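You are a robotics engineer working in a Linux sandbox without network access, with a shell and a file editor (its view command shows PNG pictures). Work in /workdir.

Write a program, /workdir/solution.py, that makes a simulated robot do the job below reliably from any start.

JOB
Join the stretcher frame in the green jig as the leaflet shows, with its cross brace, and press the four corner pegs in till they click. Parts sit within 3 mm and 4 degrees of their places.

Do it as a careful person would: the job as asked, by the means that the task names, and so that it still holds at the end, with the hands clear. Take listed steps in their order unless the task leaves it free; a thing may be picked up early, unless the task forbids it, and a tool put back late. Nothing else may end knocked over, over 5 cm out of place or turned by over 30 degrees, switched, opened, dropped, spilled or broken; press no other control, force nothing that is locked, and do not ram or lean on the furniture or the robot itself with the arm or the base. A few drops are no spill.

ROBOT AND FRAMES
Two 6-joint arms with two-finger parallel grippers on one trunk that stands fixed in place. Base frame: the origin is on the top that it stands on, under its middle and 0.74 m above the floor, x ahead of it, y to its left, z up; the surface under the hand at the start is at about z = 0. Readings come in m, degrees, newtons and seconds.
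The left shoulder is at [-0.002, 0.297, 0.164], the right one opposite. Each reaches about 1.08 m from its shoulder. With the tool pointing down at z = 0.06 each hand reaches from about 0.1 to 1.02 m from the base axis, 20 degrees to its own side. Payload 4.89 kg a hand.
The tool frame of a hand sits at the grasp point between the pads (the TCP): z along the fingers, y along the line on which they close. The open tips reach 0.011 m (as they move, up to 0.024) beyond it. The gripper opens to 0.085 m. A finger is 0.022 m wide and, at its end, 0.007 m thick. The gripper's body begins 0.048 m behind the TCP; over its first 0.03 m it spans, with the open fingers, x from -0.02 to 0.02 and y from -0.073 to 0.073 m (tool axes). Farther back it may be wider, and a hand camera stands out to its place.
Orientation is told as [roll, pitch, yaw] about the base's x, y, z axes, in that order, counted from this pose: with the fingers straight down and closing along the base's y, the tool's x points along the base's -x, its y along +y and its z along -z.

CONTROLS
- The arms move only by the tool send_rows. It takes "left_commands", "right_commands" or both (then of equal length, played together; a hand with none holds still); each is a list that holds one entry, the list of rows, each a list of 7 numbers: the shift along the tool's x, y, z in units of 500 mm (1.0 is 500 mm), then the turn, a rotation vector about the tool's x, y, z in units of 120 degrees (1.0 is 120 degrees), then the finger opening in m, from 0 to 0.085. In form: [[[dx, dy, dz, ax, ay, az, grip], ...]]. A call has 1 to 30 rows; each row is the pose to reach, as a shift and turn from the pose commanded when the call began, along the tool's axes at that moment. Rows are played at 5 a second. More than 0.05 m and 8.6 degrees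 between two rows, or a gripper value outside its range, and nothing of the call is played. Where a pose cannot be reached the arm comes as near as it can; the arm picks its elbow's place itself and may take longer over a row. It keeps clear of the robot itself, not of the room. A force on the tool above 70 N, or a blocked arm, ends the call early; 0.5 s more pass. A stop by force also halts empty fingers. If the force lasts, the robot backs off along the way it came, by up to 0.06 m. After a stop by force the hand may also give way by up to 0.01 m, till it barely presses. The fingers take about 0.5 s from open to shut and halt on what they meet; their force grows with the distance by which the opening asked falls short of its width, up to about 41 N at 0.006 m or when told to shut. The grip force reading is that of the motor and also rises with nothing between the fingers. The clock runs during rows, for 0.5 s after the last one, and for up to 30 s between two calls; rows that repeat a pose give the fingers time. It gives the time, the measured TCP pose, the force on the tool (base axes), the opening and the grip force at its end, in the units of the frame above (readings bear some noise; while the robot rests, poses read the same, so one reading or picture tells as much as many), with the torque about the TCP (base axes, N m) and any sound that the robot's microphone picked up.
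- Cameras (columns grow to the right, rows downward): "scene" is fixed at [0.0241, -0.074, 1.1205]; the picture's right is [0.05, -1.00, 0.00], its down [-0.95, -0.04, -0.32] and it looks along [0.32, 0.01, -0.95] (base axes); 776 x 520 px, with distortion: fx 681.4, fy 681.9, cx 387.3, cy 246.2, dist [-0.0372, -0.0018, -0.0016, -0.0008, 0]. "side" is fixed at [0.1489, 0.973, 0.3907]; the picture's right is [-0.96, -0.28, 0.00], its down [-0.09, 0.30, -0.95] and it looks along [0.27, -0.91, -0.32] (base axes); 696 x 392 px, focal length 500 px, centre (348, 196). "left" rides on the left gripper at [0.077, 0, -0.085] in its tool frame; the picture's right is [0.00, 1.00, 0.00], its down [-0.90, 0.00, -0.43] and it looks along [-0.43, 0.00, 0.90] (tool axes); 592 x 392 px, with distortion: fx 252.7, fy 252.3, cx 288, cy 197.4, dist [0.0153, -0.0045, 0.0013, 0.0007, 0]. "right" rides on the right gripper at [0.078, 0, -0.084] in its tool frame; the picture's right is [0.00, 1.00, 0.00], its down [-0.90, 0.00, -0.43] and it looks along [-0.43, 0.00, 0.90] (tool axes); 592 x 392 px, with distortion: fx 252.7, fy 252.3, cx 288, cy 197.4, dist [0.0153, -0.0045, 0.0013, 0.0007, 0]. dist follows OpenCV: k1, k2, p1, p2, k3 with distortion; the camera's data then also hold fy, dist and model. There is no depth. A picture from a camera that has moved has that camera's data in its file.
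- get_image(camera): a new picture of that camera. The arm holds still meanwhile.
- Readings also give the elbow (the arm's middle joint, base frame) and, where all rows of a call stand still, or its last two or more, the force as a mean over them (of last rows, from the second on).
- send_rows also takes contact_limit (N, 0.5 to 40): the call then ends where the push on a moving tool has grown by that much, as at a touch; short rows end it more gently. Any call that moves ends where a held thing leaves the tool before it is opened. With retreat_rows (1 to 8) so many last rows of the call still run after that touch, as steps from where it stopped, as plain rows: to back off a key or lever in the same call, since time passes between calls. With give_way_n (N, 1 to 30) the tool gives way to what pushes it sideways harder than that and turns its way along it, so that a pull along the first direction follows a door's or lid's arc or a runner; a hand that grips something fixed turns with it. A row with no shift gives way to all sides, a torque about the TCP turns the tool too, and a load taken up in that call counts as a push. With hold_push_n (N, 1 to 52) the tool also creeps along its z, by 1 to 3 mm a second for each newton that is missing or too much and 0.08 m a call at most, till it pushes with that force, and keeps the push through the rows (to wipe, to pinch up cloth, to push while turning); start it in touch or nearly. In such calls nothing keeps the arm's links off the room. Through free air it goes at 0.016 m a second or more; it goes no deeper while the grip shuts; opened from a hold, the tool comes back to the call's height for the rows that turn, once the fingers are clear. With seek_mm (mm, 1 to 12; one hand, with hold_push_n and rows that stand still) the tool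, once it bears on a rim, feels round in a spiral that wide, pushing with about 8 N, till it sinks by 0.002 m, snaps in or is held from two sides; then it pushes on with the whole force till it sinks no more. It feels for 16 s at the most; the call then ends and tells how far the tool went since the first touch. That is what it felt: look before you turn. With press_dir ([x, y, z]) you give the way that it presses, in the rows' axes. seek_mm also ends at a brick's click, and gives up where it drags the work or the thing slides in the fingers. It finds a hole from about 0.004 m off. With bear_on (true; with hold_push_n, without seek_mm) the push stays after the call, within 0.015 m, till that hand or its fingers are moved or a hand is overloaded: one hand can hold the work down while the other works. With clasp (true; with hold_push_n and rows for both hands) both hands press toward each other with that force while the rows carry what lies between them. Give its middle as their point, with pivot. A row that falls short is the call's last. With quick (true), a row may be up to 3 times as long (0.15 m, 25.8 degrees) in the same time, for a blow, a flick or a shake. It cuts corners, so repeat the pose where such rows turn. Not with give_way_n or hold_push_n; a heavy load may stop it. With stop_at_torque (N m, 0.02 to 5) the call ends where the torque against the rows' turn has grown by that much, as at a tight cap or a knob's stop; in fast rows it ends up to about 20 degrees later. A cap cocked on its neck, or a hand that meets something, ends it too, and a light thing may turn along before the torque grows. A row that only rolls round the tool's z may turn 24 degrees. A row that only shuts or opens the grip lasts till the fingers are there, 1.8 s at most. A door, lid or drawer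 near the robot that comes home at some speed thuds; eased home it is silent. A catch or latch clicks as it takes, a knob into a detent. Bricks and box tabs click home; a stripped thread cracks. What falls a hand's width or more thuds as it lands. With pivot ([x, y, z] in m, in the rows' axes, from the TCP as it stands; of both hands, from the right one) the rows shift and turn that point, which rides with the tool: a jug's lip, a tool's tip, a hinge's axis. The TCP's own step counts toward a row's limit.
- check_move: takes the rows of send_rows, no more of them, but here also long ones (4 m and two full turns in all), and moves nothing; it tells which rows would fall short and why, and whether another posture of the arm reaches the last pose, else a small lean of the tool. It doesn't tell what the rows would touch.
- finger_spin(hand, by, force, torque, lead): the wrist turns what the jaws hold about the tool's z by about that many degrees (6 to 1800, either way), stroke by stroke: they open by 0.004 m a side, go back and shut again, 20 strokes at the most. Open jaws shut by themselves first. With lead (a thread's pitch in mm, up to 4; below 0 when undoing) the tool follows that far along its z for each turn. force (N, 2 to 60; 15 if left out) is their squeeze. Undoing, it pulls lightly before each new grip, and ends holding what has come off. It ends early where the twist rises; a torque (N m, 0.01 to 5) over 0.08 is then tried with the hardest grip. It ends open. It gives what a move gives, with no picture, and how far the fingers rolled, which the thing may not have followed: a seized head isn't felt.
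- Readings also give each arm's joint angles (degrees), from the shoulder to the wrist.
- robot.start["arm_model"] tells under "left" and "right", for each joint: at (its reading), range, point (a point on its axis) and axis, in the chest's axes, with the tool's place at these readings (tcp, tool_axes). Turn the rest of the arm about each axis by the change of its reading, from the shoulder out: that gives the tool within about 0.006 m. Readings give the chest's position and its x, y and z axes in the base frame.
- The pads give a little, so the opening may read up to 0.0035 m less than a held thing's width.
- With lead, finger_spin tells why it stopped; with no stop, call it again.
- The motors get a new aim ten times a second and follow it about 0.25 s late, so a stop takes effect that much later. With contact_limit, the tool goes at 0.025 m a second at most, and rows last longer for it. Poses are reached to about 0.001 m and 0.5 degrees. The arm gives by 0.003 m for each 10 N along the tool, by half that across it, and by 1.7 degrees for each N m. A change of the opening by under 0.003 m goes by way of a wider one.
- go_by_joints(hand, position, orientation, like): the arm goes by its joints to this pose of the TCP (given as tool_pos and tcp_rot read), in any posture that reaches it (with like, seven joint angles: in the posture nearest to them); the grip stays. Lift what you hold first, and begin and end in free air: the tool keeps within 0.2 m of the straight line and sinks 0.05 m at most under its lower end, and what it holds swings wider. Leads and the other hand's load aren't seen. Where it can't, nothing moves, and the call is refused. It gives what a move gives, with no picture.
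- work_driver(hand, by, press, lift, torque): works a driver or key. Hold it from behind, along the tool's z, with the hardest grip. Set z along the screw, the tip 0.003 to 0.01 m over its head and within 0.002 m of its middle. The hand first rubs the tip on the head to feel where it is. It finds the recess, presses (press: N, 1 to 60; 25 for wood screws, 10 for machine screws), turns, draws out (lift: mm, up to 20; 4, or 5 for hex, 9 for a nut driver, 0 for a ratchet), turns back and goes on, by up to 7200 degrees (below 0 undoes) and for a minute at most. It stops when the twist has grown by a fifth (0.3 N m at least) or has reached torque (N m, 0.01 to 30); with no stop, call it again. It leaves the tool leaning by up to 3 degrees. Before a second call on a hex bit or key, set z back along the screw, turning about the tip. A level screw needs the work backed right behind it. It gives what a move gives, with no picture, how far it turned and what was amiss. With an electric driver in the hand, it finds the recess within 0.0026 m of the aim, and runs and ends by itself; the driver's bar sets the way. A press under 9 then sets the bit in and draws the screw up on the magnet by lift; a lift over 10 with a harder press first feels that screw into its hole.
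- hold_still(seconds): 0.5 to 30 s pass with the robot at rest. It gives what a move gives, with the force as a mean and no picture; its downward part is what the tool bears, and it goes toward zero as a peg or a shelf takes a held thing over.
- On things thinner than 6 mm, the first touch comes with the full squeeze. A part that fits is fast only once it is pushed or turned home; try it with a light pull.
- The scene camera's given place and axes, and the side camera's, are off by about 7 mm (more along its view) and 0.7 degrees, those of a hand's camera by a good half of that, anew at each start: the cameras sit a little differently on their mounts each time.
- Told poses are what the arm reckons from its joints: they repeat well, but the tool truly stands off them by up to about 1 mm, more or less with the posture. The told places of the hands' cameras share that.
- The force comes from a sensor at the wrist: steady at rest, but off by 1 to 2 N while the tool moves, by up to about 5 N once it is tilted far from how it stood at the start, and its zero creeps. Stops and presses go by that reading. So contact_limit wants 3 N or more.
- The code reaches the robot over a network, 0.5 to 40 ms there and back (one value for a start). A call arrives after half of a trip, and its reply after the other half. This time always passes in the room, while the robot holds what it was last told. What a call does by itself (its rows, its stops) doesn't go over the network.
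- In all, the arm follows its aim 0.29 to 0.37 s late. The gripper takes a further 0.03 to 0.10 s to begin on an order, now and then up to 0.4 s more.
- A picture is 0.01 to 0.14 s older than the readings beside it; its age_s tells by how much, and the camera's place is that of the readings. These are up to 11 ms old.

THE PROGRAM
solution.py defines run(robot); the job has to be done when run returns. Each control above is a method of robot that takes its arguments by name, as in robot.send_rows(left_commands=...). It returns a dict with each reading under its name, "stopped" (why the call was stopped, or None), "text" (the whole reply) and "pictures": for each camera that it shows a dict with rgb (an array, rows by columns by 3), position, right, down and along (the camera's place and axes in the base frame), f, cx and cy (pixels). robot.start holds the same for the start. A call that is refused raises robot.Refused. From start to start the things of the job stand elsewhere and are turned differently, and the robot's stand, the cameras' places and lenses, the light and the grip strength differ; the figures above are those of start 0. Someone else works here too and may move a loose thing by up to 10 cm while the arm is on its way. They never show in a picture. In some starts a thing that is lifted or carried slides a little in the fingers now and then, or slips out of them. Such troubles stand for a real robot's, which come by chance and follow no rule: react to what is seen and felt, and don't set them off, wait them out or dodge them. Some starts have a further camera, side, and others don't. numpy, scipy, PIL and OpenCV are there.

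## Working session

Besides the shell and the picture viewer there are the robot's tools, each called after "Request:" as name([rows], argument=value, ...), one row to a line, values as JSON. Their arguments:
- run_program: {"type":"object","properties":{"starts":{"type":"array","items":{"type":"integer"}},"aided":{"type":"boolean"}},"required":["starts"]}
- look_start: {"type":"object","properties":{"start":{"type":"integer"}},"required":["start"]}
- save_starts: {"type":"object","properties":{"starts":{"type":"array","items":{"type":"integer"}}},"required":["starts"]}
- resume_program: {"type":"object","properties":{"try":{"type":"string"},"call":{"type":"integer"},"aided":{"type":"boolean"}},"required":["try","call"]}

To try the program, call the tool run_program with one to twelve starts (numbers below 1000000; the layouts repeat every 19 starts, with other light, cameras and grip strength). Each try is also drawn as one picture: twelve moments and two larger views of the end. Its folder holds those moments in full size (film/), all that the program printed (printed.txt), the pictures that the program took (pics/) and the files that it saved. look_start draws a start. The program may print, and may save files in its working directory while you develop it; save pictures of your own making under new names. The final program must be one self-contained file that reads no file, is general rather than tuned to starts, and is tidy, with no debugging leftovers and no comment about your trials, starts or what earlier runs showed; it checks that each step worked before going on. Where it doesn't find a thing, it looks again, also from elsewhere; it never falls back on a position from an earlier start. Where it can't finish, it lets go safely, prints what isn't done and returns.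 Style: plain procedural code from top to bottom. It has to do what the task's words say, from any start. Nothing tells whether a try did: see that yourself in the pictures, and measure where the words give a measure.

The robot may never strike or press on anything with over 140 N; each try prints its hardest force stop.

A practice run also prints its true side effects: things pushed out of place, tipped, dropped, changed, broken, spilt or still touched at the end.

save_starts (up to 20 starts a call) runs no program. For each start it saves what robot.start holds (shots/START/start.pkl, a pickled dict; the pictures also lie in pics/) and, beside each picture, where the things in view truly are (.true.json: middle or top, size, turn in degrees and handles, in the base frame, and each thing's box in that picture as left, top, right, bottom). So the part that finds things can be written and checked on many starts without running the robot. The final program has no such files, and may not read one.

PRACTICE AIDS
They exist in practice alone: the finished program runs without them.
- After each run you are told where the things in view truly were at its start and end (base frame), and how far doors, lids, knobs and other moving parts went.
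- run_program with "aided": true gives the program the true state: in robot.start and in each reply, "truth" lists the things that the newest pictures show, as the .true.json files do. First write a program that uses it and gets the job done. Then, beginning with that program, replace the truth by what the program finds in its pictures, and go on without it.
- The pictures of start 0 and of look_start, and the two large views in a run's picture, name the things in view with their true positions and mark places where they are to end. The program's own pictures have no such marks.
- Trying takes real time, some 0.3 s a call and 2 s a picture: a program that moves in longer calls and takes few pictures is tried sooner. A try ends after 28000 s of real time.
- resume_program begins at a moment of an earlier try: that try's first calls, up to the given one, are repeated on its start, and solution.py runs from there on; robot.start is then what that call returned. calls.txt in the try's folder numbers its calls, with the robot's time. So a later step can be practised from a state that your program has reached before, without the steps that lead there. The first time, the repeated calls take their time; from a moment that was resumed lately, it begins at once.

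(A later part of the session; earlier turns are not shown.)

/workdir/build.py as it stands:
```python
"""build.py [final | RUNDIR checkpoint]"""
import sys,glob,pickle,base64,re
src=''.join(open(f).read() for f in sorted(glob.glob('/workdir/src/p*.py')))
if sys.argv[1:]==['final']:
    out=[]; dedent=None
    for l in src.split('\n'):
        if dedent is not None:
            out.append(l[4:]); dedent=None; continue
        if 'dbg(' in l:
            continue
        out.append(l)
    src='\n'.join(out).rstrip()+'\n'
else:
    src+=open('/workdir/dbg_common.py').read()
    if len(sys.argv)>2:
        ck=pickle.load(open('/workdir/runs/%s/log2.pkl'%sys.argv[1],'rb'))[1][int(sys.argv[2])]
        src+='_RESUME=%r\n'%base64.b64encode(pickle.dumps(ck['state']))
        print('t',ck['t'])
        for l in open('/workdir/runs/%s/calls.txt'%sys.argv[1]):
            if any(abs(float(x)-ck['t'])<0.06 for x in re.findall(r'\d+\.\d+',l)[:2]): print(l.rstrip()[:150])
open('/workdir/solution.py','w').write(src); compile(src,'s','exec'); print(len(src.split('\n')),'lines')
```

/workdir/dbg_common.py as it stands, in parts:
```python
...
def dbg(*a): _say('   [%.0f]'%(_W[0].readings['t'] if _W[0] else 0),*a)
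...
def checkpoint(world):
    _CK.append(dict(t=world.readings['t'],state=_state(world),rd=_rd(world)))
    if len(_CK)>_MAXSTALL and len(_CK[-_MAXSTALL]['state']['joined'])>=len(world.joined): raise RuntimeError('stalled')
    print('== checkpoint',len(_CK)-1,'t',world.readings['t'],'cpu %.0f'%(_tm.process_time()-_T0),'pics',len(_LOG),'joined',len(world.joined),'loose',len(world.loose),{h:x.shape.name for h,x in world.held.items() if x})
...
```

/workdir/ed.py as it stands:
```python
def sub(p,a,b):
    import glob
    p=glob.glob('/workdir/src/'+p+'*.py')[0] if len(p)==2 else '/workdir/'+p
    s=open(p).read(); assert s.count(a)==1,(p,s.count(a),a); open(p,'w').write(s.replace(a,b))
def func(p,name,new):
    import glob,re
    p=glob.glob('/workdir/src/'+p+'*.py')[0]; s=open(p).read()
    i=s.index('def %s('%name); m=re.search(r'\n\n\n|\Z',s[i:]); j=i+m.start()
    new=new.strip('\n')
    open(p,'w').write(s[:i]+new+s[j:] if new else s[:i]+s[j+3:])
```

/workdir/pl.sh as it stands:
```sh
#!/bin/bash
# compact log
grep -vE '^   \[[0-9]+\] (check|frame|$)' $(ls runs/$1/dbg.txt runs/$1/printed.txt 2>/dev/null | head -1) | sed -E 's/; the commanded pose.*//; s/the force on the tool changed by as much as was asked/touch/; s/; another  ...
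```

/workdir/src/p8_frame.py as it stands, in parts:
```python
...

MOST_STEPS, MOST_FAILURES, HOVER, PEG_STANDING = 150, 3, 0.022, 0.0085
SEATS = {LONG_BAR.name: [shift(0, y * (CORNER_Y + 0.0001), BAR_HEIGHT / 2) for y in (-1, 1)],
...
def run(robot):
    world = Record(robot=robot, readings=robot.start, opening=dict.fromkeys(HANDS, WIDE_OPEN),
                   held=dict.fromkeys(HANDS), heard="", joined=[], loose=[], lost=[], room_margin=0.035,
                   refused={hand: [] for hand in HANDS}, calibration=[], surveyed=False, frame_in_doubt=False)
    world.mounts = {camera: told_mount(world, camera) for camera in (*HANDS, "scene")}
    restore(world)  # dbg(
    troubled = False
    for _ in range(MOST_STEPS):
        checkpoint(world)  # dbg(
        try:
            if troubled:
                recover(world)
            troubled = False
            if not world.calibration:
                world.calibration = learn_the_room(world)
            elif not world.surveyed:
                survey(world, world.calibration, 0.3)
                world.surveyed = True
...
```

```bash
cd /workdir; cat > tmp/e5.py <<'E'
from ed import *
sub('p8','MOST_STEPS, MOST_FAILURES, HOVER, PEG_STANDING = 150, 3,','MOST_IDLE_STEPS, MOST_FAILURES, HOVER, PEG_STANDING = 40, 3,')
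sub('p8','''    troubled = False
    for _ in range(MOST_STEPS):
        checkpoint(world)  # dbg(
''','''    troubled, most_joined, idle_steps = False, 0, 0
    while idle_steps < MOST_IDLE_STEPS:
        idle_steps = 0 if len(world.joined) > most_joined else idle_steps + 1
        most_joined = max(most_joined, len(world.joined))
        checkpoint(world)  # dbg(
''')
E
python tmp/e5.py; python build.py
```

```text
2032 lines
```

Request:
run_program(starts=[6,14,25,33,40,43,47,50,54,56])

```text
start 6: the program ran to its end; ended at 945 s after 587 calls; force stops 0; side effects: none; picture: runs/022_start6/film.png
truly, at the start (base frame, m): stretcher jig middle [0.33, 0.11, 0.028], turned 93.0 degrees; long stretcher bar middle [0.309, 0.3, 0.023], turned 0.0 degrees; short stretcher bar middle [0.219, -0.116, 0.023], turned -2.0 degrees; long stretcher bar middle [0.309, 0.368, 0.023], turned 0.0 degrees; short stretcher bar middle [0.476, -0.318, 0.009], turned -124.0 degrees; cross brace middle [0.332, 0.508, 0.021], turned 60.0 degrees; corner peg middle [0.136, -0.012, 0.014], turned 163.0 degrees; corner peg middle [0.318, -0.208, 0.028], turned -114.0 degrees; corner peg middle [0.141, -0.067, 0.014], turned 158.0 degrees; corner peg middle [0.184, -0.262, 0.028], turned -24.0 degrees; stretcher leaflet middle [0.577, 0.098, 0.133], turned -90.0 degrees; stretcher work board middle [0.309, 0.098, 0.016], turned -90.0 degrees
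truly, at the end (base frame, m): stretcher jig middle [0.33, 0.11, 0.028], turned 93.0 degrees; long stretcher bar middle [0.245, 0.105, 0.043], turned 94.0 degrees; short stretcher bar middle [0.323, 0.221, 0.043], turned 4.0 degrees; long stretcher bar middle [0.415, 0.115, 0.043], turned 94.0 degrees; short stretcher bar middle [0.337, -0.001, 0.043], turned -176.0 degrees; cross brace middle [0.33, 0.11, 0.043], turned 4.0 degrees; corner peg middle [0.251, -0.006, 0.05], turned 44.0 degrees; corner peg middle [0.422, 0.004, 0.05], turned -94.0 degrees; corner peg middle [0.408, 0.226, 0.05], turned -27.0 degrees; corner peg middle [0.238, 0.215, 0.049], turned 122.0 degrees; stretcher leaflet middle [0.577, 0.098, 0.133], turned -90.0 degrees; stretcher work board middle [0.309, 0.098, 0.016], turned -90.0 degrees
Setback: the peg has slid in the fingers.
The frame is joined, and its four pegs are pressed home.

start 14: the program ran to its end; ended at 908 s after 550 calls; force stops 0; side effects: none; picture: runs/022_start14/film.png
truly, at the start (base frame, m): stretcher jig middle [0.309, 0.098, 0.028], turned -90.0 degrees; long stretcher bar middle [0.309, 0.3, 0.023], turned 0.0 degrees; short stretcher bar middle [0.259, -0.14, 0.023], turned -165.0 degrees; long stretcher bar middle [0.317, 0.376, 0.023], turned 167.0 degrees; short stretcher bar middle [0.121, -0.088, 0.009], turned -88.0 degrees; cross brace middle [0.25, 0.49, 0.023], turned 17.0 degrees; corner peg middle [0.334, -0.347, 0.014], turned -98.0 degrees; corner peg middle [0.294, -0.223, 0.028], turned 151.0 degrees; corner peg middle [0.439, -0.276, 0.028], turned 125.0 degrees; corner peg middle [0.358, -0.211, 0.028], turned -36.0 degrees; stretcher leaflet middle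 [0.585, 0.094, 0.133], turned -91.0 degrees; stretcher work board middle [0.309, 0.098, 0.016], turned -90.0 degrees
truly, at the end (base frame, m): stretcher jig middle [0.309, 0.098, 0.028], turned -90.0 degrees; long stretcher bar middle [0.223, 0.099, 0.043], turned 90.0 degrees; short stretcher bar middle [0.309, 0.21, 0.043], turned -180.0 degrees; long stretcher bar middle [0.394, 0.098, 0.043], turned -90.0 degrees; short stretcher bar middle [0.309, -0.013, 0.043], turned 0.0 degrees; cross brace middle [0.309, 0.099, 0.043], turned -180.0 degrees; corner peg middle [0.394, 0.209, 0.049], turned -35.0 degrees; corner peg middle [0.394, -0.013, 0.05], turned 162.0 degrees; corner peg middle [0.223, 0.21, 0.05], turned -175.0 degrees; corner peg middle [0.223, -0.012, 0.05], turned -9.0 degrees; stretcher leaflet middle [0.585, 0.094, 0.133], turned -91.0 degrees; stretcher work board middle [0.309, 0.098, 0.016], turned -90.0 degrees
The frame is joined, and its four pegs are pressed home.

start 25: the program ran to its end; ended at 994 s after 595 calls; force stops 0; side effects: none; picture: runs/022_start25/film.png
truly, at the start (base frame, m): stretcher jig middle [0.33, 0.11, 0.028], turned 94.0 degrees; long stretcher bar middle [0.309, 0.3, 0.023], turned 0.0 degrees; short stretcher bar middle [0.219, -0.116, 0.023], turned -2.0 degrees; long stretcher bar middle [0.309, 0.368, 0.023], turned 0.0 degrees; short stretcher bar middle [0.476, -0.318, 0.009], turned -124.0 degrees; cross brace middle [0.332, 0.508, 0.021], turned 60.0 degrees; corner peg middle [0.136, -0.012, 0.014], turned 163.0 degrees; corner peg middle [0.318, -0.208, 0.028], turned -114.0 degrees; corner peg middle [0.141, -0.067, 0.014], turned 158.0 degrees; corner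 peg middle [0.184, -0.262, 0.028], turned -24.0 degrees; stretcher leaflet middle [0.577, 0.098, 0.133], turned -90.0 degrees; stretcher work board middle [0.309, 0.098, 0.016], turned -90.0 degrees
truly, at the end (base frame, m): stretcher jig middle [0.33, 0.11, 0.028], turned 93.0 degrees; long stretcher bar middle [0.245, 0.105, 0.043], turned 94.0 degrees; short stretcher bar middle [0.324, 0.221, 0.043], turned 4.0 degrees; long stretcher bar middle [0.415, 0.116, 0.043], turned 94.0 degrees; short stretcher bar middle [0.337, -0.001, 0.043], turned -177.0 degrees; cross brace middle [0.33, 0.111, 0.043], turned 4.0 degrees; corner peg middle [0.252, -0.005, 0.05], turned 45.0 degrees; corner peg middle [0.422, 0.005, 0.05], turned -97.0 degrees; corner peg middle [0.409, 0.226, 0.05], turned -42.0 degrees; corner peg middle [0.238, 0.216, 0.05], turned 81.0 degrees; stretcher leaflet middle [0.58, 0.097, 0.133], turned -90.0 degrees; stretcher work board middle [0.309, 0.098, 0.016], turned -90.0 degrees
Setback: the peg has slid in the fingers.
The frame is joined, and its four pegs are pressed home.

start 33: the program ran to its end; ended at 822 s after 522 calls; force stops 0; side effects: none; picture: runs/022_start33/film.png
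truly, at the start (base frame, m): stretcher jig middle [0.309, 0.098, 0.028], turned -90.0 degrees; long stretcher bar middle [0.309, 0.3, 0.023], turned 0.0 degrees; short stretcher bar middle [0.259, -0.14, 0.023], turned -165.0 degrees; long stretcher bar middle [0.317, 0.376, 0.023], turned 167.0 degrees; short stretcher bar middle [0.121, -0.088, 0.009], turned -88.0 degrees; cross brace middle [0.25, 0.49, 0.023], turned 17.0 degrees; corner peg middle [0.334, -0.347, 0.014], turned -98.0 degrees; corner peg middle [0.294, -0.223, 0.028], turned 151.0 degrees; corner peg middle [0.439, -0.276, 0.028], turned 125.0 degrees; corner peg middle [0.358, -0.211, 0.028], turned -36.0 degrees; stretcher leaflet middle [0.585, 0.094, 0.133], turned -91.0 degrees; stretcher work board middle [0.309, 0.098, 0.016], turned -90.0 degrees
truly, at the end (base frame, m): stretcher jig middle [0.309, 0.098, 0.028], turned -90.0 degrees; long stretcher bar middle [0.223, 0.098, 0.043], turned 90.0 degrees; short stretcher bar middle [0.309, 0.209, 0.043], turned 180.0 degrees; long stretcher bar middle [0.394, 0.098, 0.043], turned -90.0 degrees; short stretcher bar middle [0.308, -0.013, 0.043], turned 0.0 degrees; cross brace middle [0.308, 0.098, 0.043], turned 180.0 degrees; corner peg middle [0.395, 0.209, 0.049], turned -38.0 degrees; corner peg middle [0.394, -0.013, 0.05], turned 165.0 degrees; corner peg middle [0.223, 0.209, 0.05], turned -177.0 degrees; corner peg middle [0.223, -0.013, 0.05], turned -3.0 degrees; stretcher leaflet middle [0.585, 0.094, 0.133], turned -91.0 degrees; stretcher work board middle [0.309, 0.098, 0.016], turned -90.0 degrees
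The frame is joined, and its four pegs are pressed home.

start 40: the program ran to its end; ended at 844 s after 532 calls; force stops 0; side effects: none; picture: runs/022_start40/film.png
truly, at the start (base frame, m): stretcher jig middle [0.359, 0.048, 0.028], turned -90.0 degrees; long stretcher bar middle [0.359, 0.25, 0.023], turned 0.0 degrees; short stretcher bar middle [0.359, -0.154, 0.023], turned 0.0 degrees; long stretcher bar middle [0.359, 0.318, 0.023], turned 0.0 degrees; short stretcher bar middle [0.503, -0.326, 0.023], turned -84.0 degrees; cross brace middle [0.283, 0.414, 0.023], turned 157.0 degrees; corner peg middle [0.177, -0.015, 0.014], turned -9.0 degrees; corner peg middle [0.208, -0.116, 0.028], turned 153.0 degrees; corner peg middle [0.221, -0.388, 0.014], turned 173.0 degrees; corner peg middle [0.344, -0.364, 0.014], turned -36.0 degrees; stretcher leaflet middle [0.632, 0.062, 0.133], turned -89.0 degrees; stretcher work board middle [0.359, 0.048, 0.016], turned -90.0 degrees
truly, at the end (base frame, m): stretcher jig middle [0.359, 0.048, 0.028], turned -90.0 degrees; long stretcher bar middle [0.274, 0.048, 0.043], turned -90.0 degrees; short stretcher bar middle [0.359, -0.063, 0.043], turned 0.0 degrees; long stretcher bar middle [0.445, 0.048, 0.043], turned -90.0 degrees; short stretcher bar middle [0.359, 0.159, 0.043], turned -180.0 degrees; cross brace middle [0.359, 0.048, 0.043], turned 0.0 degrees; corner peg middle [0.444, -0.063, 0.05], turned -27.0 degrees; corner peg middle [0.274, -0.063, 0.05], turned 165.0 degrees; corner peg middle [0.274, 0.159, 0.05], turned -78.0 degrees; corner peg middle [0.445, 0.159, 0.049], turned 35.0 degrees; stretcher leaflet middle [0.632, 0.062, 0.133], turned -89.0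 degrees
The frame is joined, and its four pegs are pressed home.

start 43: the program crashed; ended at 1056 s after 692 calls; force stops 0; side effects: none; picture: runs/022_start43/film.png
truly, at the start (base frame, m): stretcher jig middle [0.293, 0.002, 0.028], turned 179.0 degrees; long stretcher bar middle [0.359, 0.25, 0.023], turned 0.0 degrees; short stretcher bar middle [0.359, -0.154, 0.023], turned 0.0 degrees; long stretcher bar middle [0.256, 0.322, 0.023], turned -176.0 degrees; short stretcher bar middle [0.491, -0.382, 0.009], turned -176.0 degrees; cross brace middle [0.401, 0.457, 0.021], turned -52.0 degrees; corner peg middle [0.229, -0.403, 0.014], turned 83.0 degrees; corner peg middle [0.198, -0.148, 0.014], turned 76.0 degrees; corner peg middle [0.139, -0.309, 0.008], turned 27.0 degrees; corner peg middle [0.512, -0.31, 0.028], turned -42.0 degrees
truly, at the end (base frame, m): stretcher jig middle [0.293, 0.002, 0.028], turned 179.0 degrees; long stretcher bar middle [0.295, 0.087, 0.043], turned -1.0 degrees; short stretcher bar middle [0.405, -0.001, 0.043], turned 89.0 degrees; long stretcher bar middle [0.292, -0.084, 0.043], turned -1.0 degrees; short stretcher bar middle [0.181, 0.004, 0.043], turned 89.0 degrees; cross brace middle [0.293, 0.002, 0.043], turned 89.0 degrees; corner peg middle [0.406, 0.085, 0.049], turned -172.0 degrees; corner peg middle [0.143, -0.304, 0.007], turned 15.0 degrees; corner peg middle [0.403, -0.086, 0.05], turned -8.0 degrees; stretcher work board middle [0.359, 0.048, 0.016], turned -90.0 degrees
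Setback: there is no clear way for the left arm.
Setback: there is no clear way for the left arm.
Setback: there is no clear way for the left arm.
Setback: there is no clear way for the left arm.
Setback: there is no clear way for the left arm.
Setback: there is no clear way for the left arm.
Traceback (most recent call last):
  File "solution.py", line 2027, in run
    try: _run(_Timed(robot))
         ~~~~^^^^^^^^^^^^^^^
  File "solution.py", line 1930, in run
    take_next_step(world, next_shape(world))
    ~~~~~~~~~~~~~~^^^^^^^^^^^^^^^^^^^^^^^^^^
  File "solution.py", line 1880, in take_next_step
    return fetch_part(world, shape, seats, places)
  File "solution.py", line 1869, in fetch_part
    return pick_up(world, part, pick) if pick else drag_clear(world, part)
           ~~~~~~~^^^^^^^^^^^^^^^^^^^
  File "solution.py", line 1575, in pick_up
    travel(world, hand, over(part.pose @ grasp), [part.pose @ grasp])
    ~~~~~~^^^^^^^^^^^^^^^^^^^^^^^^^^^^^^^^^^^^^^^^^^^^^^^^^^^^^^^^^^^
  File "solution.py", line 577, in travel
    route = find_route(world, hand, postures[0], then)
  File "solution.py", line 541, in find_route
    if robot_agrees(world, hand, arm_links(hand, postures)[0], then):
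       ~~~~~~~~~~~~^^^^^^^^^^^^^^^^^^^^^^^^^^^^^^^^^^^^^^^^^^^^^^^^^
  File "solution.py", line 2013, in robot_agrees
    if len(_DIS)>_MAXDIS: raise RuntimeError('too many')
                          ^^^^^^^^^^^^^^^^^^^^^^^^^^^^^^
RuntimeError: too many

start 47: the program ran to its end; ended at 1007 s after 613 calls; force stops 0; side effects: none; picture: runs/022_start47/film.png
truly, at the start (base frame, m): stretcher jig middle [0.359, 0.098, 0.028], turned -90.0 degrees; long stretcher bar middle [0.359, 0.3, 0.023], turned 0.0 degrees; short stretcher bar middle [0.359, -0.104, 0.023], turned 0.0 degrees; long stretcher bar middle [0.408, 0.421, 0.023], turned 13.0 degrees; short stretcher bar middle [0.38, -0.206, 0.023], turned 2.0 degrees; cross brace middle [0.301, 0.514, 0.009], turned -180.0 degrees; corner peg middle [0.291, -0.336, 0.014], turned -178.0 degrees; corner peg middle [0.235, -0.336, 0.014], turned 143.0 degrees; corner peg middle [0.21, -0.2, 0.028], turned -127.0 degrees; corner peg middle [0.302, -0.358, 0.014], turned 86.0 degrees; stretcher leaflet middle [0.627, 0.098, 0.133], turned -90.0 degrees; stretcher work board middle [0.359, 0.098, 0.016], turned -90.0 degrees
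truly, at the end (base frame, m): stretcher jig middle [0.359, 0.098, 0.028], turned -90.0 degrees; long stretcher bar middle [0.273, 0.098, 0.043], turned -90.0 degrees; short stretcher bar middle [0.359, -0.013, 0.043], turned 0.0 degrees; long stretcher bar middle [0.445, 0.098, 0.043], turned -90.0 degrees; short stretcher bar middle [0.359, 0.209, 0.043], turned 180.0 degrees; cross brace middle [0.359, 0.098, 0.043], turned 0.0 degrees; corner peg middle [0.273, -0.013, 0.05], turned -103.0 degrees; corner peg middle [0.445, 0.209, 0.05], turned -166.0 degrees; corner peg middle [0.273, 0.209, 0.05], turned -73.0 degrees; corner peg middle [0.445, -0.014, 0.049], turned 115.0 degrees; stretcher leaflet middle [0.627, 0.098, 0.133], turned -90.0 degrees; stretcher work board middle [0.359, 0.098, 0.016], turned -90.0 degrees
Setback: the other hand does not see the peg.
The frame is joined, and its four pegs are pressed home.

start 50: the program ran to its end; ended at 918 s after 561 calls; force stops 0; side effects: none; picture: runs/022_start50/film.png
truly, at the start (base frame, m): stretcher jig middle [0.355, -0.068, 0.028], turned -90.0 degrees; long stretcher bar middle [0.359, 0.15, 0.023], turned 0.0 degrees; short stretcher bar middle [0.285, -0.286, 0.023], turned 4.0 degrees; long stretcher bar middle [0.359, 0.218, 0.023], turned 0.0 degrees; short stretcher bar middle [0.518, -0.472, 0.016], turned 69.0 degrees; cross brace middle [0.323, 0.311, 0.023], turned -162.0 degrees; corner peg middle [0.276, -0.355, 0.028], turned 120.0 degrees; corner peg middle [0.406, -0.371, 0.028], turned -83.0 degrees; corner peg middle [0.144, -0.128, 0.014], turned 171.0 degrees; corner peg middle [0.327, -0.475, 0.014], turned -130.0 degrees; stretcher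 leaflet middle [0.627, -0.052, 0.133], turned -90.0 degrees; stretcher work board middle [0.359, -0.052, 0.016], turned -90.0 degrees
truly, at the end (base frame, m): stretcher jig middle [0.355, -0.068, 0.028], turned -90.0 degrees; long stretcher bar middle [0.269, -0.068, 0.043], turned -90.0 degrees; short stretcher bar middle [0.354, 0.043, 0.043], turned 0.0 degrees; long stretcher bar middle [0.44, -0.067, 0.043], turned -90.0 degrees; short stretcher bar middle [0.355, -0.179, 0.043], turned -180.0 degrees; cross brace middle [0.354, -0.068, 0.043], turned -180.0 degrees; corner peg middle [0.268, 0.043, 0.05], turned 146.0 degrees; corner peg middle [0.441, -0.178, 0.05], turned -59.0 degrees; corner peg middle [0.44, 0.044, 0.05], turned -59.0 degrees; corner peg middle [0.27, -0.179, 0.049], turned -57.0 degrees; stretcher leaflet middle [0.627, -0.052, 0.133], turned -90.0 degrees; stretcher work board middle [0.359, -0.052, 0.016], turned -90.0 degrees
The frame is joined, and its four pegs are pressed home.

start 54: the program crashed; ended at 1285 s after 585 calls; force stops 0; side effects: none; picture: runs/022_start54/film.png
truly, at the start (base frame, m): stretcher jig middle [0.265, 0.087, 0.028], turned -173.0 degrees; long stretcher bar middle [0.286, 0.276, 0.023], turned 177.0 degrees; short stretcher bar middle [0.361, -0.102, 0.023], turned 3.0 degrees; long stretcher bar middle [0.39, 0.39, 0.023], turned 13.0 degrees; short stretcher bar middle [0.307, -0.345, 0.009], turned -176.0 degrees; cross brace middle [0.315, 0.517, 0.009], turned 179.0 degrees; corner peg middle [0.135, -0.254, 0.014], turned 150.0 degrees; corner peg middle [0.244, -0.168, 0.028], turned 21.0 degrees; corner peg middle [0.305, -0.169, 0.028], turned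 -105.0 degrees; corner peg middle [0.483, -0.201, 0.014], turned 114.0 degrees; stretcher leaflet middle [0.586, 0.116, 0.133], turned -90.0 degrees; stretcher work board middle [0.309, 0.098, 0.016], turned -90.0 degrees
truly, at the end (base frame, m): stretcher jig middle [0.265, 0.087, 0.028], turned -173.0 degrees; long stretcher bar middle [0.275, 0.002, 0.043], turned 7.0 degrees; short stretcher bar middle [0.481, 0.0, 0.009], turned 91.0 degrees; long stretcher bar middle [0.254, 0.172, 0.043], turned 7.0 degrees; short stretcher bar middle [0.154, 0.073, 0.043], turned 97.0 degrees; cross brace middle [0.265, 0.087, 0.043], turned -83.0 degrees; corner peg middle [0.135, -0.254, 0.014], turned 150.0 degrees; corner peg middle [0.244, -0.168, 0.028], turned 21.0 degrees; corner peg middle [0.305, -0.169, 0.028], turned -105.0 degrees; corner peg middle [0.483, -0.201, 0.014], turned 114.0 degrees; stretcher work board middle [0.309, 0.098, 0.016], turned -90.0 degrees; stretcher leaflet middle [0.592, 0.117, 0.133], turned -89.0 degrees
7] other [ -8. -12. 104.  92.  90.  -0.] 
   stopped in row 16 (right hand): the held thing left the tool; the commanded pose is now the measured one
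Setback: the right arm was stopped: stopped in row 16 (right hand): the held thing left the tool; the commanded pose is now the measured one.
The short bar has left the fingers.
Setback: there is no clear way for the left arm.
Setback: there is no clear way for the left arm.
Setback: there is no clear way for the left arm.
Setback: there is no clear way for the right arm.
Setback: there is no clear way for the left arm.
Setback: there is no clear way for the left arm.
Setback: there is no clear way for the left arm.
Setback: there is no clear way for the right arm.
Setback: there is no clear way for the right arm.
Setback: there is no clear way for the right arm.
Setback: there is no clear way for the right arm.
Setback: there is no clear way for the left arm.
Setback: there is no clear way for the right arm.
Setback: there is no clear way for the right arm.
Setback: there is no clear way for the left arm.
PLAY left 9 short by [0.013 0.   ] joints [38.9, 27.2, 0.0, 119.9, 171.2, 108.6, -144.9] other [ -0.   6. 109. 104.  53. -70.] 
   None
Setback: there is no clear way for the left arm.
Setback: there is no clear way for the left arm.
Setback: there is no clear way for the left arm.
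Setback: there is no clear way for the left arm.
Setback: there is no clear way for the left arm.
Setback: there is no clear way for the left arm.
Setback: there is no clear way for the right arm.
Setback: there is no clear way for the right arm.
Setback: there is no clear way for the right arm.
Setback: there is no clear way for the right arm.
Setback: there is no clear way for the left arm.
Traceback (most recent call last):
  File "solution.py", line 2027, in run
    try: _run(_Timed(robot))
         ~~~~^^^^^^^^^^^^^^^
  File "solution.py", line 1917, in run
    checkpoint(world)  # dbg(
    ~~~~~~~~~~^^^^^^^
  File "solution.py", line 1986, in checkpoint
    if len(_CK)>_MAXSTALL and len(_CK[-_MAXSTALL]['state']['joined'])>=len(world.joined): raise RuntimeError('stalled')
                                                                                          ^^^^^^^^^^^^^^^^^^^^^^^^^^^^^
RuntimeError: stalled

start 56: the program ran to its end; ended at 1125 s after 672 calls; force stops 0; side effects: none; picture: runs/022_start56/film.png
truly, at the start (base frame, m): stretcher jig middle [0.268, 0.094, 0.028], turned -2.0 degrees; long stretcher bar middle [0.309, 0.3, 0.023], turned 0.0 degrees; short stretcher bar middle [0.309, -0.104, 0.023], turned 0.0 degrees; long stretcher bar middle [0.309, 0.368, 0.023], turned 0.0 degrees; short stretcher bar middle [0.309, -0.172, 0.023], turned 0.0 degrees; cross brace middle [0.372, 0.526, 0.011], turned 4.0 degrees; corner peg middle [0.36, -0.337, 0.014], turned -19.0 degrees; corner peg middle [0.486, -0.228, 0.014], turned 79.0 degrees; corner peg middle [0.171, -0.16, 0.028], turned 34.0 degrees; corner peg middle [0.478, -0.161, 0.014], turned -30.0 degrees; stretcher leaflet middle [0.577, 0.098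, 0.133], turned -90.0 degrees; stretcher work board middle [0.309, 0.098, 0.016], turned -90.0 degrees
truly, at the end (base frame, m): stretcher jig middle [0.268, 0.094, 0.028], turned -2.0 degrees; long stretcher bar middle [0.265, 0.009, 0.043], turned -2.0 degrees; short stretcher bar middle [0.157, 0.097, 0.043], turned 89.0 degrees; long stretcher bar middle [0.27, 0.18, 0.043], turned 178.0 degrees; short stretcher bar middle [0.379, 0.091, 0.043], turned -91.0 degrees; cross brace middle [0.268, 0.094, 0.043], turned 89.0 degrees; corner peg middle [0.159, 0.183, 0.049], turned -159.0 degrees; corner peg middle [0.154, 0.012, 0.05], turned 122.0 degrees; corner peg middle [0.381, 0.176, 0.05], turned 88.0 degrees; corner peg middle [0.376, 0.005, 0.05], turned -51.0 degrees; stretcher leaflet middle [0.577, 0.098, 0.133], turned -90.0 degrees; stretcher work board middle [0.309, 0.098, 0.016], turned -90.0 degrees
Setback: there is no clear way for the right arm.
Setback: there is no clear way for the right arm.
Setback: there is no clear way for the right arm.
Setback: there is no clear way for the right arm.
Setback: there is no clear way for the right arm.
Setback: there is no clear way for the right arm.
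Setback: there is no clear way for the right arm.
Setback: there is no clear way for the right arm.
The frame is joined, and its four pegs are pressed home.
```

```bash
cd /workdir; ./pl.sh 022_start43 230 | tail -62 | head -45; echo; ./pl.sh 022_start56 230 | grep -B3 -A3 "no clear" | head -50
```

```text
== ck 27 t 815.4 cpu 69 pics 84 joined 8 loose 1 {}
 [828] jig 84 [0.2921 0.0022 0.034 ] 178.8 [ 0.85 318. ]
== ck 28 t 827.5 cpu 70 pics 86 joined 8 loose 1 {}
 [839] pick peg [ 0.1395 -0.3108 0.0077] [ 1. -0. -0.] fit 0.99 left cost 6.0 0.022
 [839] ROBOT DISAGREES right 26 0 [[63.0, -6.0, 134.0, 97.0, 114.0, 3.0], [76.0, -7.0, 92.0, 64.0, 105.0, -2.0], [88.0, -6.0, 53.0, 35.0, 97.0, -5.0]] [ -8. -12. 104. 92. 90. 0.] row 18: the arm would meet the robot's body; short 
 [839] ROBOT DISAGREES right 26 0 [[63.0, -6.0, 134.0, 97.0, 114.0, 3.0], [68.0, -5.0, 93.0, 66.0, 110.0, -3.0], [79.0, -2.0, 54.0, 40.0, 102.0, -4.0]] [ -8. -12. 104. 92. 90. 0.] row 21: the arm would meet the robot's body; short
 [849] ROBOT DISAGREES left 27 1 [[-8.0, -12.0, 104.0, 92.0, 90.0, 0.0], [21.0, 4.0, 97.0, 104.0, 90.0, -60.0], [51.0, 21.0, 90.0, 116.0, 91.0, -122.0]] [98. 2. 21. 24. 90. 0.] row 27: the arm would meet the robot's body; short by
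 [849] ROBOT DISAGREES left 27 1 [[-8.0, -12.0, 104.0, 92.0, 90.0, 0.0], [21.0, 3.0, 97.0, 103.0, 90.0, -59.0], [51.0, 20.0, 90.0, 115.0, 91.0, -122.0]] [98. 2. 21. 24. 90. 0.] row 27: the arm would meet the robot's body; short by
 [849] ROBOT DISAGREES left 27 1 [[-8.0, -12.0, 104.0, 92.0, 90.0, 0.0], [22.0, 5.0, 96.0, 103.0, 89.0, -61.0], [51.0, 22.0, 90.0, 115.0, 90.0, -122.0]] [98. 2. 21. 24. 90. 0.] row 27: the arm would meet the robot's body; short by
Setback: there is no clear way for the left arm.
== ck 29 t 849.2 cpu 73 pics 88 joined 8 loose 1 {}
 [865] pick peg [ 0.139 -0.3104 0.0077] [-1. -0. -0.] fit 0.99 left cost 16.3 0.022
 [865] ROBOT DISAGREES left 27 1 [[57.0, 34.0, 79.0, 102.0, 63.0, 126.0], [63.0, 35.0, 78.0, 106.0, 73.0, 84.0], [69.0, 35.0, 78.0, 111.0, 83.0, 42.0]] [98. 2. 21. 24. 90. 0.] row 24: the arm would meet the other arm; short by 0.0
 [865] ROBOT DISAGREES left 27 1 [[57.0, 34.0, 79.0, 102.0, 63.0, 126.0], [63.0, 34.0, 78.0, 105.0, 73.0, 85.0], [69.0, 35.0, 78.0, 110.0, 83.0, 42.0]] [98. 2. 21. 24. 90. 0.] row 24: the arm would meet the other arm; short by 0.0
 [865] ROBOT DISAGREES left 27 1 [[57.0, 34.0, 79.0, 102.0, 63.0, 126.0], [62.0, 36.0, 78.0, 105.0, 72.0, 84.0], [68.0, 36.0, 78.0, 110.0, 82.0, 42.0]] [98. 2. 21. 24. 90. 0.] row 24: the arm would meet the other arm; short by 0.0
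 [868] ROBOT DISAGREES left 27 1 [[57.0, 34.0, 79.0, 102.0, 63.0, 126.0], [63.0, 35.0, 78.0, 106.0, 73.0, 84.0], [69.0, 35.0, 78.0, 111.0, 83.0, 42.0]] [98. 2. 21. 24. 90. 0.] row 24: the arm would meet the other arm; short by 0.0
 [868] ROBOT DISAGREES left 27 1 [[57.0, 34.0, 79.0, 102.0, 63.0, 126.0], [63.0, 34.0, 78.0, 105.0, 73.0, 85.0], [69.0, 35.0, 78.0, 110.0, 83.0, 42.0]] [98. 2. 21. 24. 90. 0.] row 24: the arm would meet the other arm; short by 0.0
 [868] ROBOT DISAGREES left 27 1 [[57.0, 34.0, 79.0, 102.0, 63.0, 126.0], [62.0, 36.0, 78.0, 105.0, 72.0, 84.0], [68.0, 36.0, 78.0, 110.0, 82.0, 42.0]] [98. 2. 21. 24. 90. 0.] row 24: the arm would meet the other arm; short by 0.0
Setback: there is no clear way for the left arm.
== ck 30 t 868.1 cpu 75 pics 90 joined 8 loose 1 {}
 [878] drag peg [ 0.1388 -0.3104 0.0077] [0. 0.02 0. ] left [ 0.1423 -0.3151 0.0409] [-0.05 -0.2 -0.98]
 [890] dragged mm [20. -5.3 -1.1] deg [-0.1 -0.1 -0. ] [-0.6, -1.2, 2.7]
== ck 31 t 891.6 cpu 76 pics 92 joined 8 loose 1 {}
 [911] not confirmed peg [ 0.1388 -0.2904 0.0077] None 92
 [911] found peg [ 0.1406 -0.3071 0.0074] [ 0.95 -0. 0.3 ] 0.98
== ck 32 t 910.6 cpu 77 pics 95 joined 8 loose 1 {}
 [911] searched for peg [ 0.1388 -0.2904 0.0077] found
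== ck 33 t 910.6 cpu 77 pics 95 joined 8 loose 1 {}
 [921] pick peg [ 0.1408 -0.3072 0.0074] [0.95 0. 0.3 ] fit 0.99 left cost 20.3 0.022
 [921] ROBOT DISAGREES left 27 1 [[61.0, 23.0, 132.0, 196.0, 70.0, 159.0], [62.0, 23.0, 108.0, 160.0, 79.0, 41.0], [67.0, 28.0, 90.0, 132.0, 86.0, -75.0]] [98. 2. 21. 24. 90. 0.] row 25: the arm would meet the other arm; short by 
 [921] ROBOT DISAGREES left 27 1 [[61.0, 23.0, 132.0, 196.0, 70.0, 159.0], [59.0, 22.0, 99.0, 145.0, 78.0, 42.0], [59.0, 32.0, 91.0, 135.0, 78.0, -75.0]] [98. 2. 21. 24. 90. 0.] row 26: the arm would meet the other arm; short by 0
 [921] ROBOT DISAGREES left 27 1 [[61.0, 23.0, 132.0, 196.0, 70.0, 159.0], [40.0, 18.0, 97.0, 139.0, 72.0, 43.0], [58.0, 28.0, 80.0, 124.0, 82.0, -74.0]] [98. 2. 21. 24. 90. 0.] row 26: the arm would meet the other arm; short by 0
 [925] ROBOT DISAGREES left 27 1 [[61.0, 23.0, 132.0, 196.0, 70.0, 158.0], [62.0, 23.0, 108.0, 160.0, 79.0, 41.0], [67.0, 28.0, 90.0, 132.0, 86.0, -75.0]] [98. 2. 21. 24. 90. 0.] row 25: the arm would meet the other arm; short by 
 [925] ROBOT DISAGREES left 27 1 [[61.0, 23.0, 132.0, 196.0, 70.0, 158.0], [59.0, 22.0, 99.0, 145.0, 78.0, 42.0], [59.0, 32.0, 91.0, 135.0, 78.0, -75.0]] [98. 2. 21. 24. 90. 0.] row 26: the arm would meet the other arm; short by 0
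 [925] ROBOT DISAGREES left 27 1 [[61.0, 23.0, 132.0, 196.0, 70.0, 158.0], [40.0, 18.0, 97.0, 139.0, 72.0, 43.0], [58.0, 28.0, 80.0, 123.0, 82.0, -74.0]] [98. 2. 21. 24. 90. 0.] row 26: the arm would meet the other arm; short by 0
Setback: there is no clear way for the left arm.
== ck 34 t 924.9 cpu 81 pics 97 joined 8 loose 1 {}
 [948] pick peg [ 0.1407 -0.3071 0.0074] [-0.92 -0.25 0.3 ] fit 1.00 left cost 23.1 0.022
 [957] ROBOT DISAGREES left 27 1 [[-8.0, -12.0, 104.0, 92.0, 90.0, -0.0], [19.0, 9.0, 88.0, 91.0, 84.0, -0.0], [46.0, 30.0, 72.0, 90.0, 79.0, -0.0]] [98. 2. 22. 24. 90. 0.] row 27: the arm would meet the robot's body; short by 0.0
 [957] ROBOT DISAGREES left 27 1 [[-8.0, -12.0, 104.0, 92.0, 90.0, -0.0], [18.0, 6.0, 89.0, 90.0, 85.0, -0.0], [44.0, 27.0, 74.0, 89.0, 79.0, -0.0]] [98. 2. 22. 24. 90. 0.] row 27: the arm would meet the robot's body; short by 0.0
 [957] ROBOT DISAGREES left 27 1 [[-8.0, -12.0, 104.0, 92.0, 90.0, -0.0], [19.0, 10.0, 88.0, 92.0, 83.0, -0.0], [45.0, 30.0, 73.0, 91.0, 78.0, -0.0]] [98. 2. 22. 24. 90. 0.] row 27: the arm would meet the robot's body; short by 0.
Setback: there is no clear way for the left arm.
== ck 35 t 956.6 cpu 84 pics 99 joined 8 loose 1 {}
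 [983] pick peg [ 0.1404 -0.3073 0.0074] [-0.95 -0. 0.3 ] fit 1.00 left cost 17.1 0.03
 [993] ROBOT DISAGREES left 27 1 [[-8.0, -12.0, 104.0, 92.0, 90.0, 0.0], [21.0, 4.0, 99.0, 109.0, 92.0, 6.0], [50.0, 20.0, 94.0, 125.0, 94.0, 12.0]] [98. 2. 22. 24. 90. 0.] row 26: the arm would meet the other arm; short by 0.017 

== ck 30 t 874.6 cpu 66 pics 95 joined 8 loose 0 {'left': 'peg'}
 [875] held 95 [0.91 0.79 0.65 0.61 0.75] 18 mm [-0.1 0.1 -0. ] deg [-0. -0. 0.2]
 [875] meet [0.3267 0.2218 0.231 ] [[-46. -16. 139. 42. 44. 13.]] [[ 39. 39. 117. 245. 43. 140.]]
Setback: there is no clear way for the right arm.
== ck 31 t 885.6 cpu 68 pics 96 joined 8 loose 0 {'left': 'peg'}
 [888] held 96 [0.9 0.66 0.48 0.7 0.77] 13 mm [ 0.2 -0. 0. ] deg [0. 0.1 0. ]
 [888] meet [0.3267 0.2218 0.231 ] [[-46. -16. 139. 42. 44. 13.]] [[ 39. 39. 117. 245. 43. 140.]]
Setback: there is no clear way for the right arm.
== ck 32 t 889.8 cpu 69 pics 97 joined 8 loose 0 {'left': 'peg'}
 [892] held 97 [0.9 0.73 0.79 0.53 0.78] 11 mm [-0.2 0. 0. ] deg [-0. -0.1 0. ]
 [892] meet [0.3267 0.2218 0.231 ] [[-46. -16. 139. 42. 44. 13.]] [[ 39. 39. 117. 245. 43. 140.]]
Setback: there is no clear way for the right arm.
== ck 33 t 894.2 cpu 71 pics 98 joined 8 loose 0 {'left': 'peg'}
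 [896] put down at [0.4088 0.2481 0.0248] [-0. -0. -1.]
== ck 34 t 910.3 cpu 72 pics 98 joined 8 loose 1 {}
--
== ck 35 t 938.3 cpu 75 pics 101 joined 8 loose 0 {'left': 'peg'}
 [938] held 101 [0.9 0.76 0.81 0.8 0.8 ] 17 mm [-0.5 -0. -0.2] deg [-0.1 0.1 0.3]
 [938] meet [0.3267 0.2218 0.231 ] [[-46. -16. 139. 42. 44. 13.]] [[ 39. 39. 117. 245. 43. 140.]]
Setback: there is no clear way for the right arm.
== ck 36 t 945.9 cpu 76 pics 102 joined 8 loose 0 {'left': 'peg'}
 [948] held 102 [0.9 0.5 0.77 0.75 0.45] 13 mm [0.1 0. 0. ] deg [ 0. -0. -0.]
 [948] meet [0.3267 0.2218 0.231 ] [[-46. -16. 139. 42. 44. 13.]] [[ 39. 39. 117. 245. 43. 140.]]
Setback: there is no clear way for the right arm.
== ck 37 t 950.3 cpu 78 pics 103 joined 8 loose 0 {'left': 'peg'}
 [952] held 103 [0.85 0.8 0.75 0.59 0.66] 14 mm [ 0. -0. 0.] deg [0. 0. 0.]
 [952] meet [0.3267 0.2218 0.231 ] [[-46. -16. 139. 42. 44. 13.]] [[ 39. 39. 117. 245. 43. 140.]]
Setback: there is no clear way for the right arm.
== ck 38 t 954.5 cpu 79 pics 104 joined 8 loose 0 {'left': 'peg'}
 [956] put down at [0.4088 0.2481 0.0248] [-0. -0. -1.]
== ck 39 t 970.7 cpu 81 pics 104 joined 8 loose 1 {}
--
== ck 40 t 998.7 cpu 83 pics 107 joined 8 loose 0 {'left': 'peg'}
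 [999] held 107 [0.91 0.81 0.78 0.83 0.79] 11 mm [-0.1 -0. -0.1] deg [-0.2 0.1 0.3]
 [999] meet [0.3267 0.2218 0.231 ] [[-46. -16. 139. 42. 44. 12.]] [[ 39. 39. 117. 245. 43. 140.]]
Setback: there is no clear way for the right arm.
== ck 41 t 1006.5 cpu 85 pics 108 joined 8 loose 0 {'left': 'peg'}
 [1008] held 108 [0.88 0.48 0.54 0.82 0.82] 14 mm [ 0.1 0. -0. ] deg [-0. 0.1 -0. ]
 [1008] meet [0.3267 0.2218 0.231 ] [[-46. -16. 139. 42. 44. 12.]] [[ 39. 39. 117. 245. 43. 140.]]
Setback: there is no clear way for the right arm.
== ck 42 t 1011.0 cpu 87 pics 109 joined 8 loose 0 {'left': 'peg'}
 [1013] held 109 [0.9 0.63 0.46 0.45 0.64] 11 mm [-0.1 0.1 0.2] deg [-0. -0.3 -0. ]
 [1013] meet [0.2618 0.123 0.2354] [[-10. 4. 125. 40. 44. -18.]] [[ 59. 24. 139. 245. 96. 163.]]
```

```bash
cd /workdir; ./pl.sh 022_start54 200 | sed -n '/joined 4/,$p' | head -70
```

```text
== ck 18 t 535.1 cpu 52 pics 61 joined 4 loose 4 {}
 [547] jig 61 [0.2653 0.0869 0.034 ] 7.1 [ 0.87 313. ]
== ck 19 t 546.6 cpu 53 pics 63 joined 4 loose 4 {}
 [604] found short bar [ 0.4758 -0.0009 0.0171] [-0.01 0.65 0.76] 0.78
== ck 20 t 604.2 cpu 67 pics 72 joined 4 loose 5 {}
 [616] drag short bar [ 0.4777 -0.0001 0.0155] [0.0247 0.0247 0. ] left [ 0.4727 -0.0001 0.0579] [ 0.21 -0. -0.98]
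Setback: there is no clear way for the left arm.
== ck 21 t 616.0 cpu 89 pics 74 joined 4 loose 5 {}
 [645] drag short bar [ 0.4774 -0.0001 0.0156] [0.0193 0.0052 0. ] left [0.4727 0.0011 0.058 ] [ 0.2 -0.05 -0.98]
Setback: there is no clear way for the left arm.
== ck 22 t 645.0 cpu 113 pics 76 joined 4 loose 5 {}
 [674] drag short bar [0.4775 0.0001 0.0156] [0.0303 0.0175 0. ] left [ 0.4727 -0.0012 0.058 ] [ 0.2 0.05 -0.98]
Setback: there is no clear way for the left arm.
== ck 23 t 674.3 cpu 137 pics 78 joined 4 loose 5 {}
 [704] drag short bar [0.4773 0. 0.0157] [0.0247 0.0247 0. ] right [0.4773 0. 0.0564] [ 0. 0. -1.]
Setback: there is no clear way for the right arm.
== ck 24 t 703.9 cpu 158 pics 80 joined 4 loose 5 {}
 [731] drag short bar [ 0.4774 -0. 0.0157] [0.0247 0.0247 0. ] left [ 0.4774 -0. 0.0564] [ 0. 0. -1.]
Setback: there is no clear way for the left arm.
== ck 25 t 730.9 cpu 180 pics 82 joined 4 loose 5 {}
 [759] drag short bar [ 0.4773 -0.0002 0.0154] [0.0193 0.0052 0. ] left [0.4726 0.0011 0.0578] [ 0.2 -0.05 -0.98]
Setback: there is no clear way for the left arm.
== ck 26 t 759.0 cpu 201 pics 84 joined 4 loose 5 {}
 [786] drag short bar [ 0.4772 -0. 0.0156] [ 0.0338 -0.0091 0. ] left [ 0.4723 -0. 0.058 ] [ 0.21 0. -0.98]
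Setback: there is no clear way for the left arm.
== ck 27 t 786.1 cpu 221 pics 86 joined 4 loose 5 {}
 [812] drag short bar [ 0.4773 -0. 0.0155] [0.0247 0.0247 0. ] right [ 0.4725 -0.0013 0.0579] [ 0.2 0.05 -0.98]
Setback: there is no clear way for the right arm.
== ck 28 t 812.5 cpu 242 pics 88 joined 4 loose 5 {}
 [848] drag short bar [0.4775 0.0003 0.0148] [0.0247 0.0247 0. ] right [0.4726 0.0003 0.057 ] [ 0.21 0. -0.98]
Setback: there is no clear way for the right arm.
== ck 29 t 848.2 cpu 266 pics 91 joined 4 loose 5 {}
 [884] drag short bar [0.4776 0.0001 0.0158] [ 0.0247 -0.0247 0. ] right [0.4728 0.0013 0.0582] [ 0.2 -0.05 -0.98]
Setback: there is no clear way for the right arm.
== ck 30 t 884.4 cpu 289 pics 93 joined 4 loose 5 {}
 [914] drag short bar [0.4775 0.0001 0.0159] [ 0.0303 -0.0175 0. ] right [0.4726 0.0001 0.0582] [ 0.21 -0. -0.98]
Setback: there is no clear way for the right arm.
== ck 31 t 913.6 cpu 312 pics 95 joined 4 loose 5 {}
 [943] drag short bar [ 0.4775 -0.0002 0.0156] [0.0193 0.0052 0. ] left [ 0.4727 -0.0015 0.058 ] [ 0.2 0.05 -0.98]
Setback: there is no clear way for the left arm.
== ck 32 t 943.0 cpu 335 pics 97 joined 4 loose 5 {}
 [972] drag short bar [ 0.4776 -0. 0.0157] [0.02 0. 0. ] right [0.4729 0.0013 0.0581] [ 0.2 -0.05 -0.98]
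Setback: there is no clear way for the right arm.
== ck 33 t 971.5 cpu 357 pics 99 joined 4 loose 5 {}
 [1000] drag short bar [0.4775 0. 0.0157] [0.0247 0.0247 0. ] right [ 0.4728 -0.0013 0.0581] [ 0.2 0.05 -0.98]
Setback: there is no clear way for the right arm.
== ck 34 t 999.8 cpu 379 pics 101 joined 4 loose 5 {}
 [1028] drag short bar [0.4775 0.0002 0.0157] [0.0303 0.0175 0. ] left [0.4661 0.0033 0.0586] [ 0.48 -0.13 -0.87]
Setback: there is no clear way for the left arm.
== ck 35 t 1028.1 cpu 402 pics 103 joined 4 loose 5 {}
 [1057] drag short bar [ 0.4774 -0.0003 0.0156] [0.0193 0.0052 0. ] left [ 0.4656 -0.0003 0.0585] [ 0.5 -0. -0.87]
PLAY left 9 short by [0.013 0. ] joints [38.9, 27.2, 0.0, 119.9, 171.2, 108.6, -144.9] other [ -0. 6. 109. 104. 53. -70.] 
 None
 [1084] dragged mm [10.4 -4.6 21. ] deg [ 0. 0. -0.] [-0.2, -1.4, 0.6]
== ck 36 t 1086.3 cpu 422 pics 105 joined 4 loose 5 {}
 [1100] drag short bar [0.4812 0.0001 0.009 ] [0.0247 0.0247 0. ] left [0.4709 0.006 0.044 ] [ 0.43 -0.25 -0.87]
Setback: there is no clear way for the left arm.
== ck 37 t 1099.8 cpu 435 pics 108 joined 4 loose 5 {}
 [1125] drag short bar [0.4815 0.0001 0.009 ] [0.0303 0.0175 0. ] left [0.4696 0.0001 0.044 ] [ 0.5 -0. -0.87]
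Setback: there is no clear way for the left arm.
== ck 38 t 1125.1 cpu 448 pics 110 joined 4 loose 5 {}
 [1143] drag short bar [0.4815 0. 0.009 ] [ 0.0433 -0.025 0. ] left [ 0.47 -0.0031 0.044 ] [ 0.48 0.13 -0.87]
Setback: there is no clear way for the left arm.
== ck 39 t 1143.2 cpu 460 pics 112 joined 4 loose 5 {}
 [1162] drag short bar [0.4814 0.0001 0.009 ] [ 0.0193 -0.0052 0. ] left [ 0.4712 -0.0058 0.044 ] [ 0.43 0.25 -0.87]
Setback: there is no clear way for the left arm.
== ck 40 t 1161.5 cpu 471 pics 114 joined 4 loose 5 {}
 [1179] drag short bar [0.4812 0.0001 0.009 ] [0.01 0.0173 0. ] left [0.4698 0.0032 0.044 ] [ 0.48 -0.13 -0.87]
Setback: there is no clear way for the left arm.
== ck 41 t 1179.2 cpu 484 pics 116 joined 4 loose 5 {}
```

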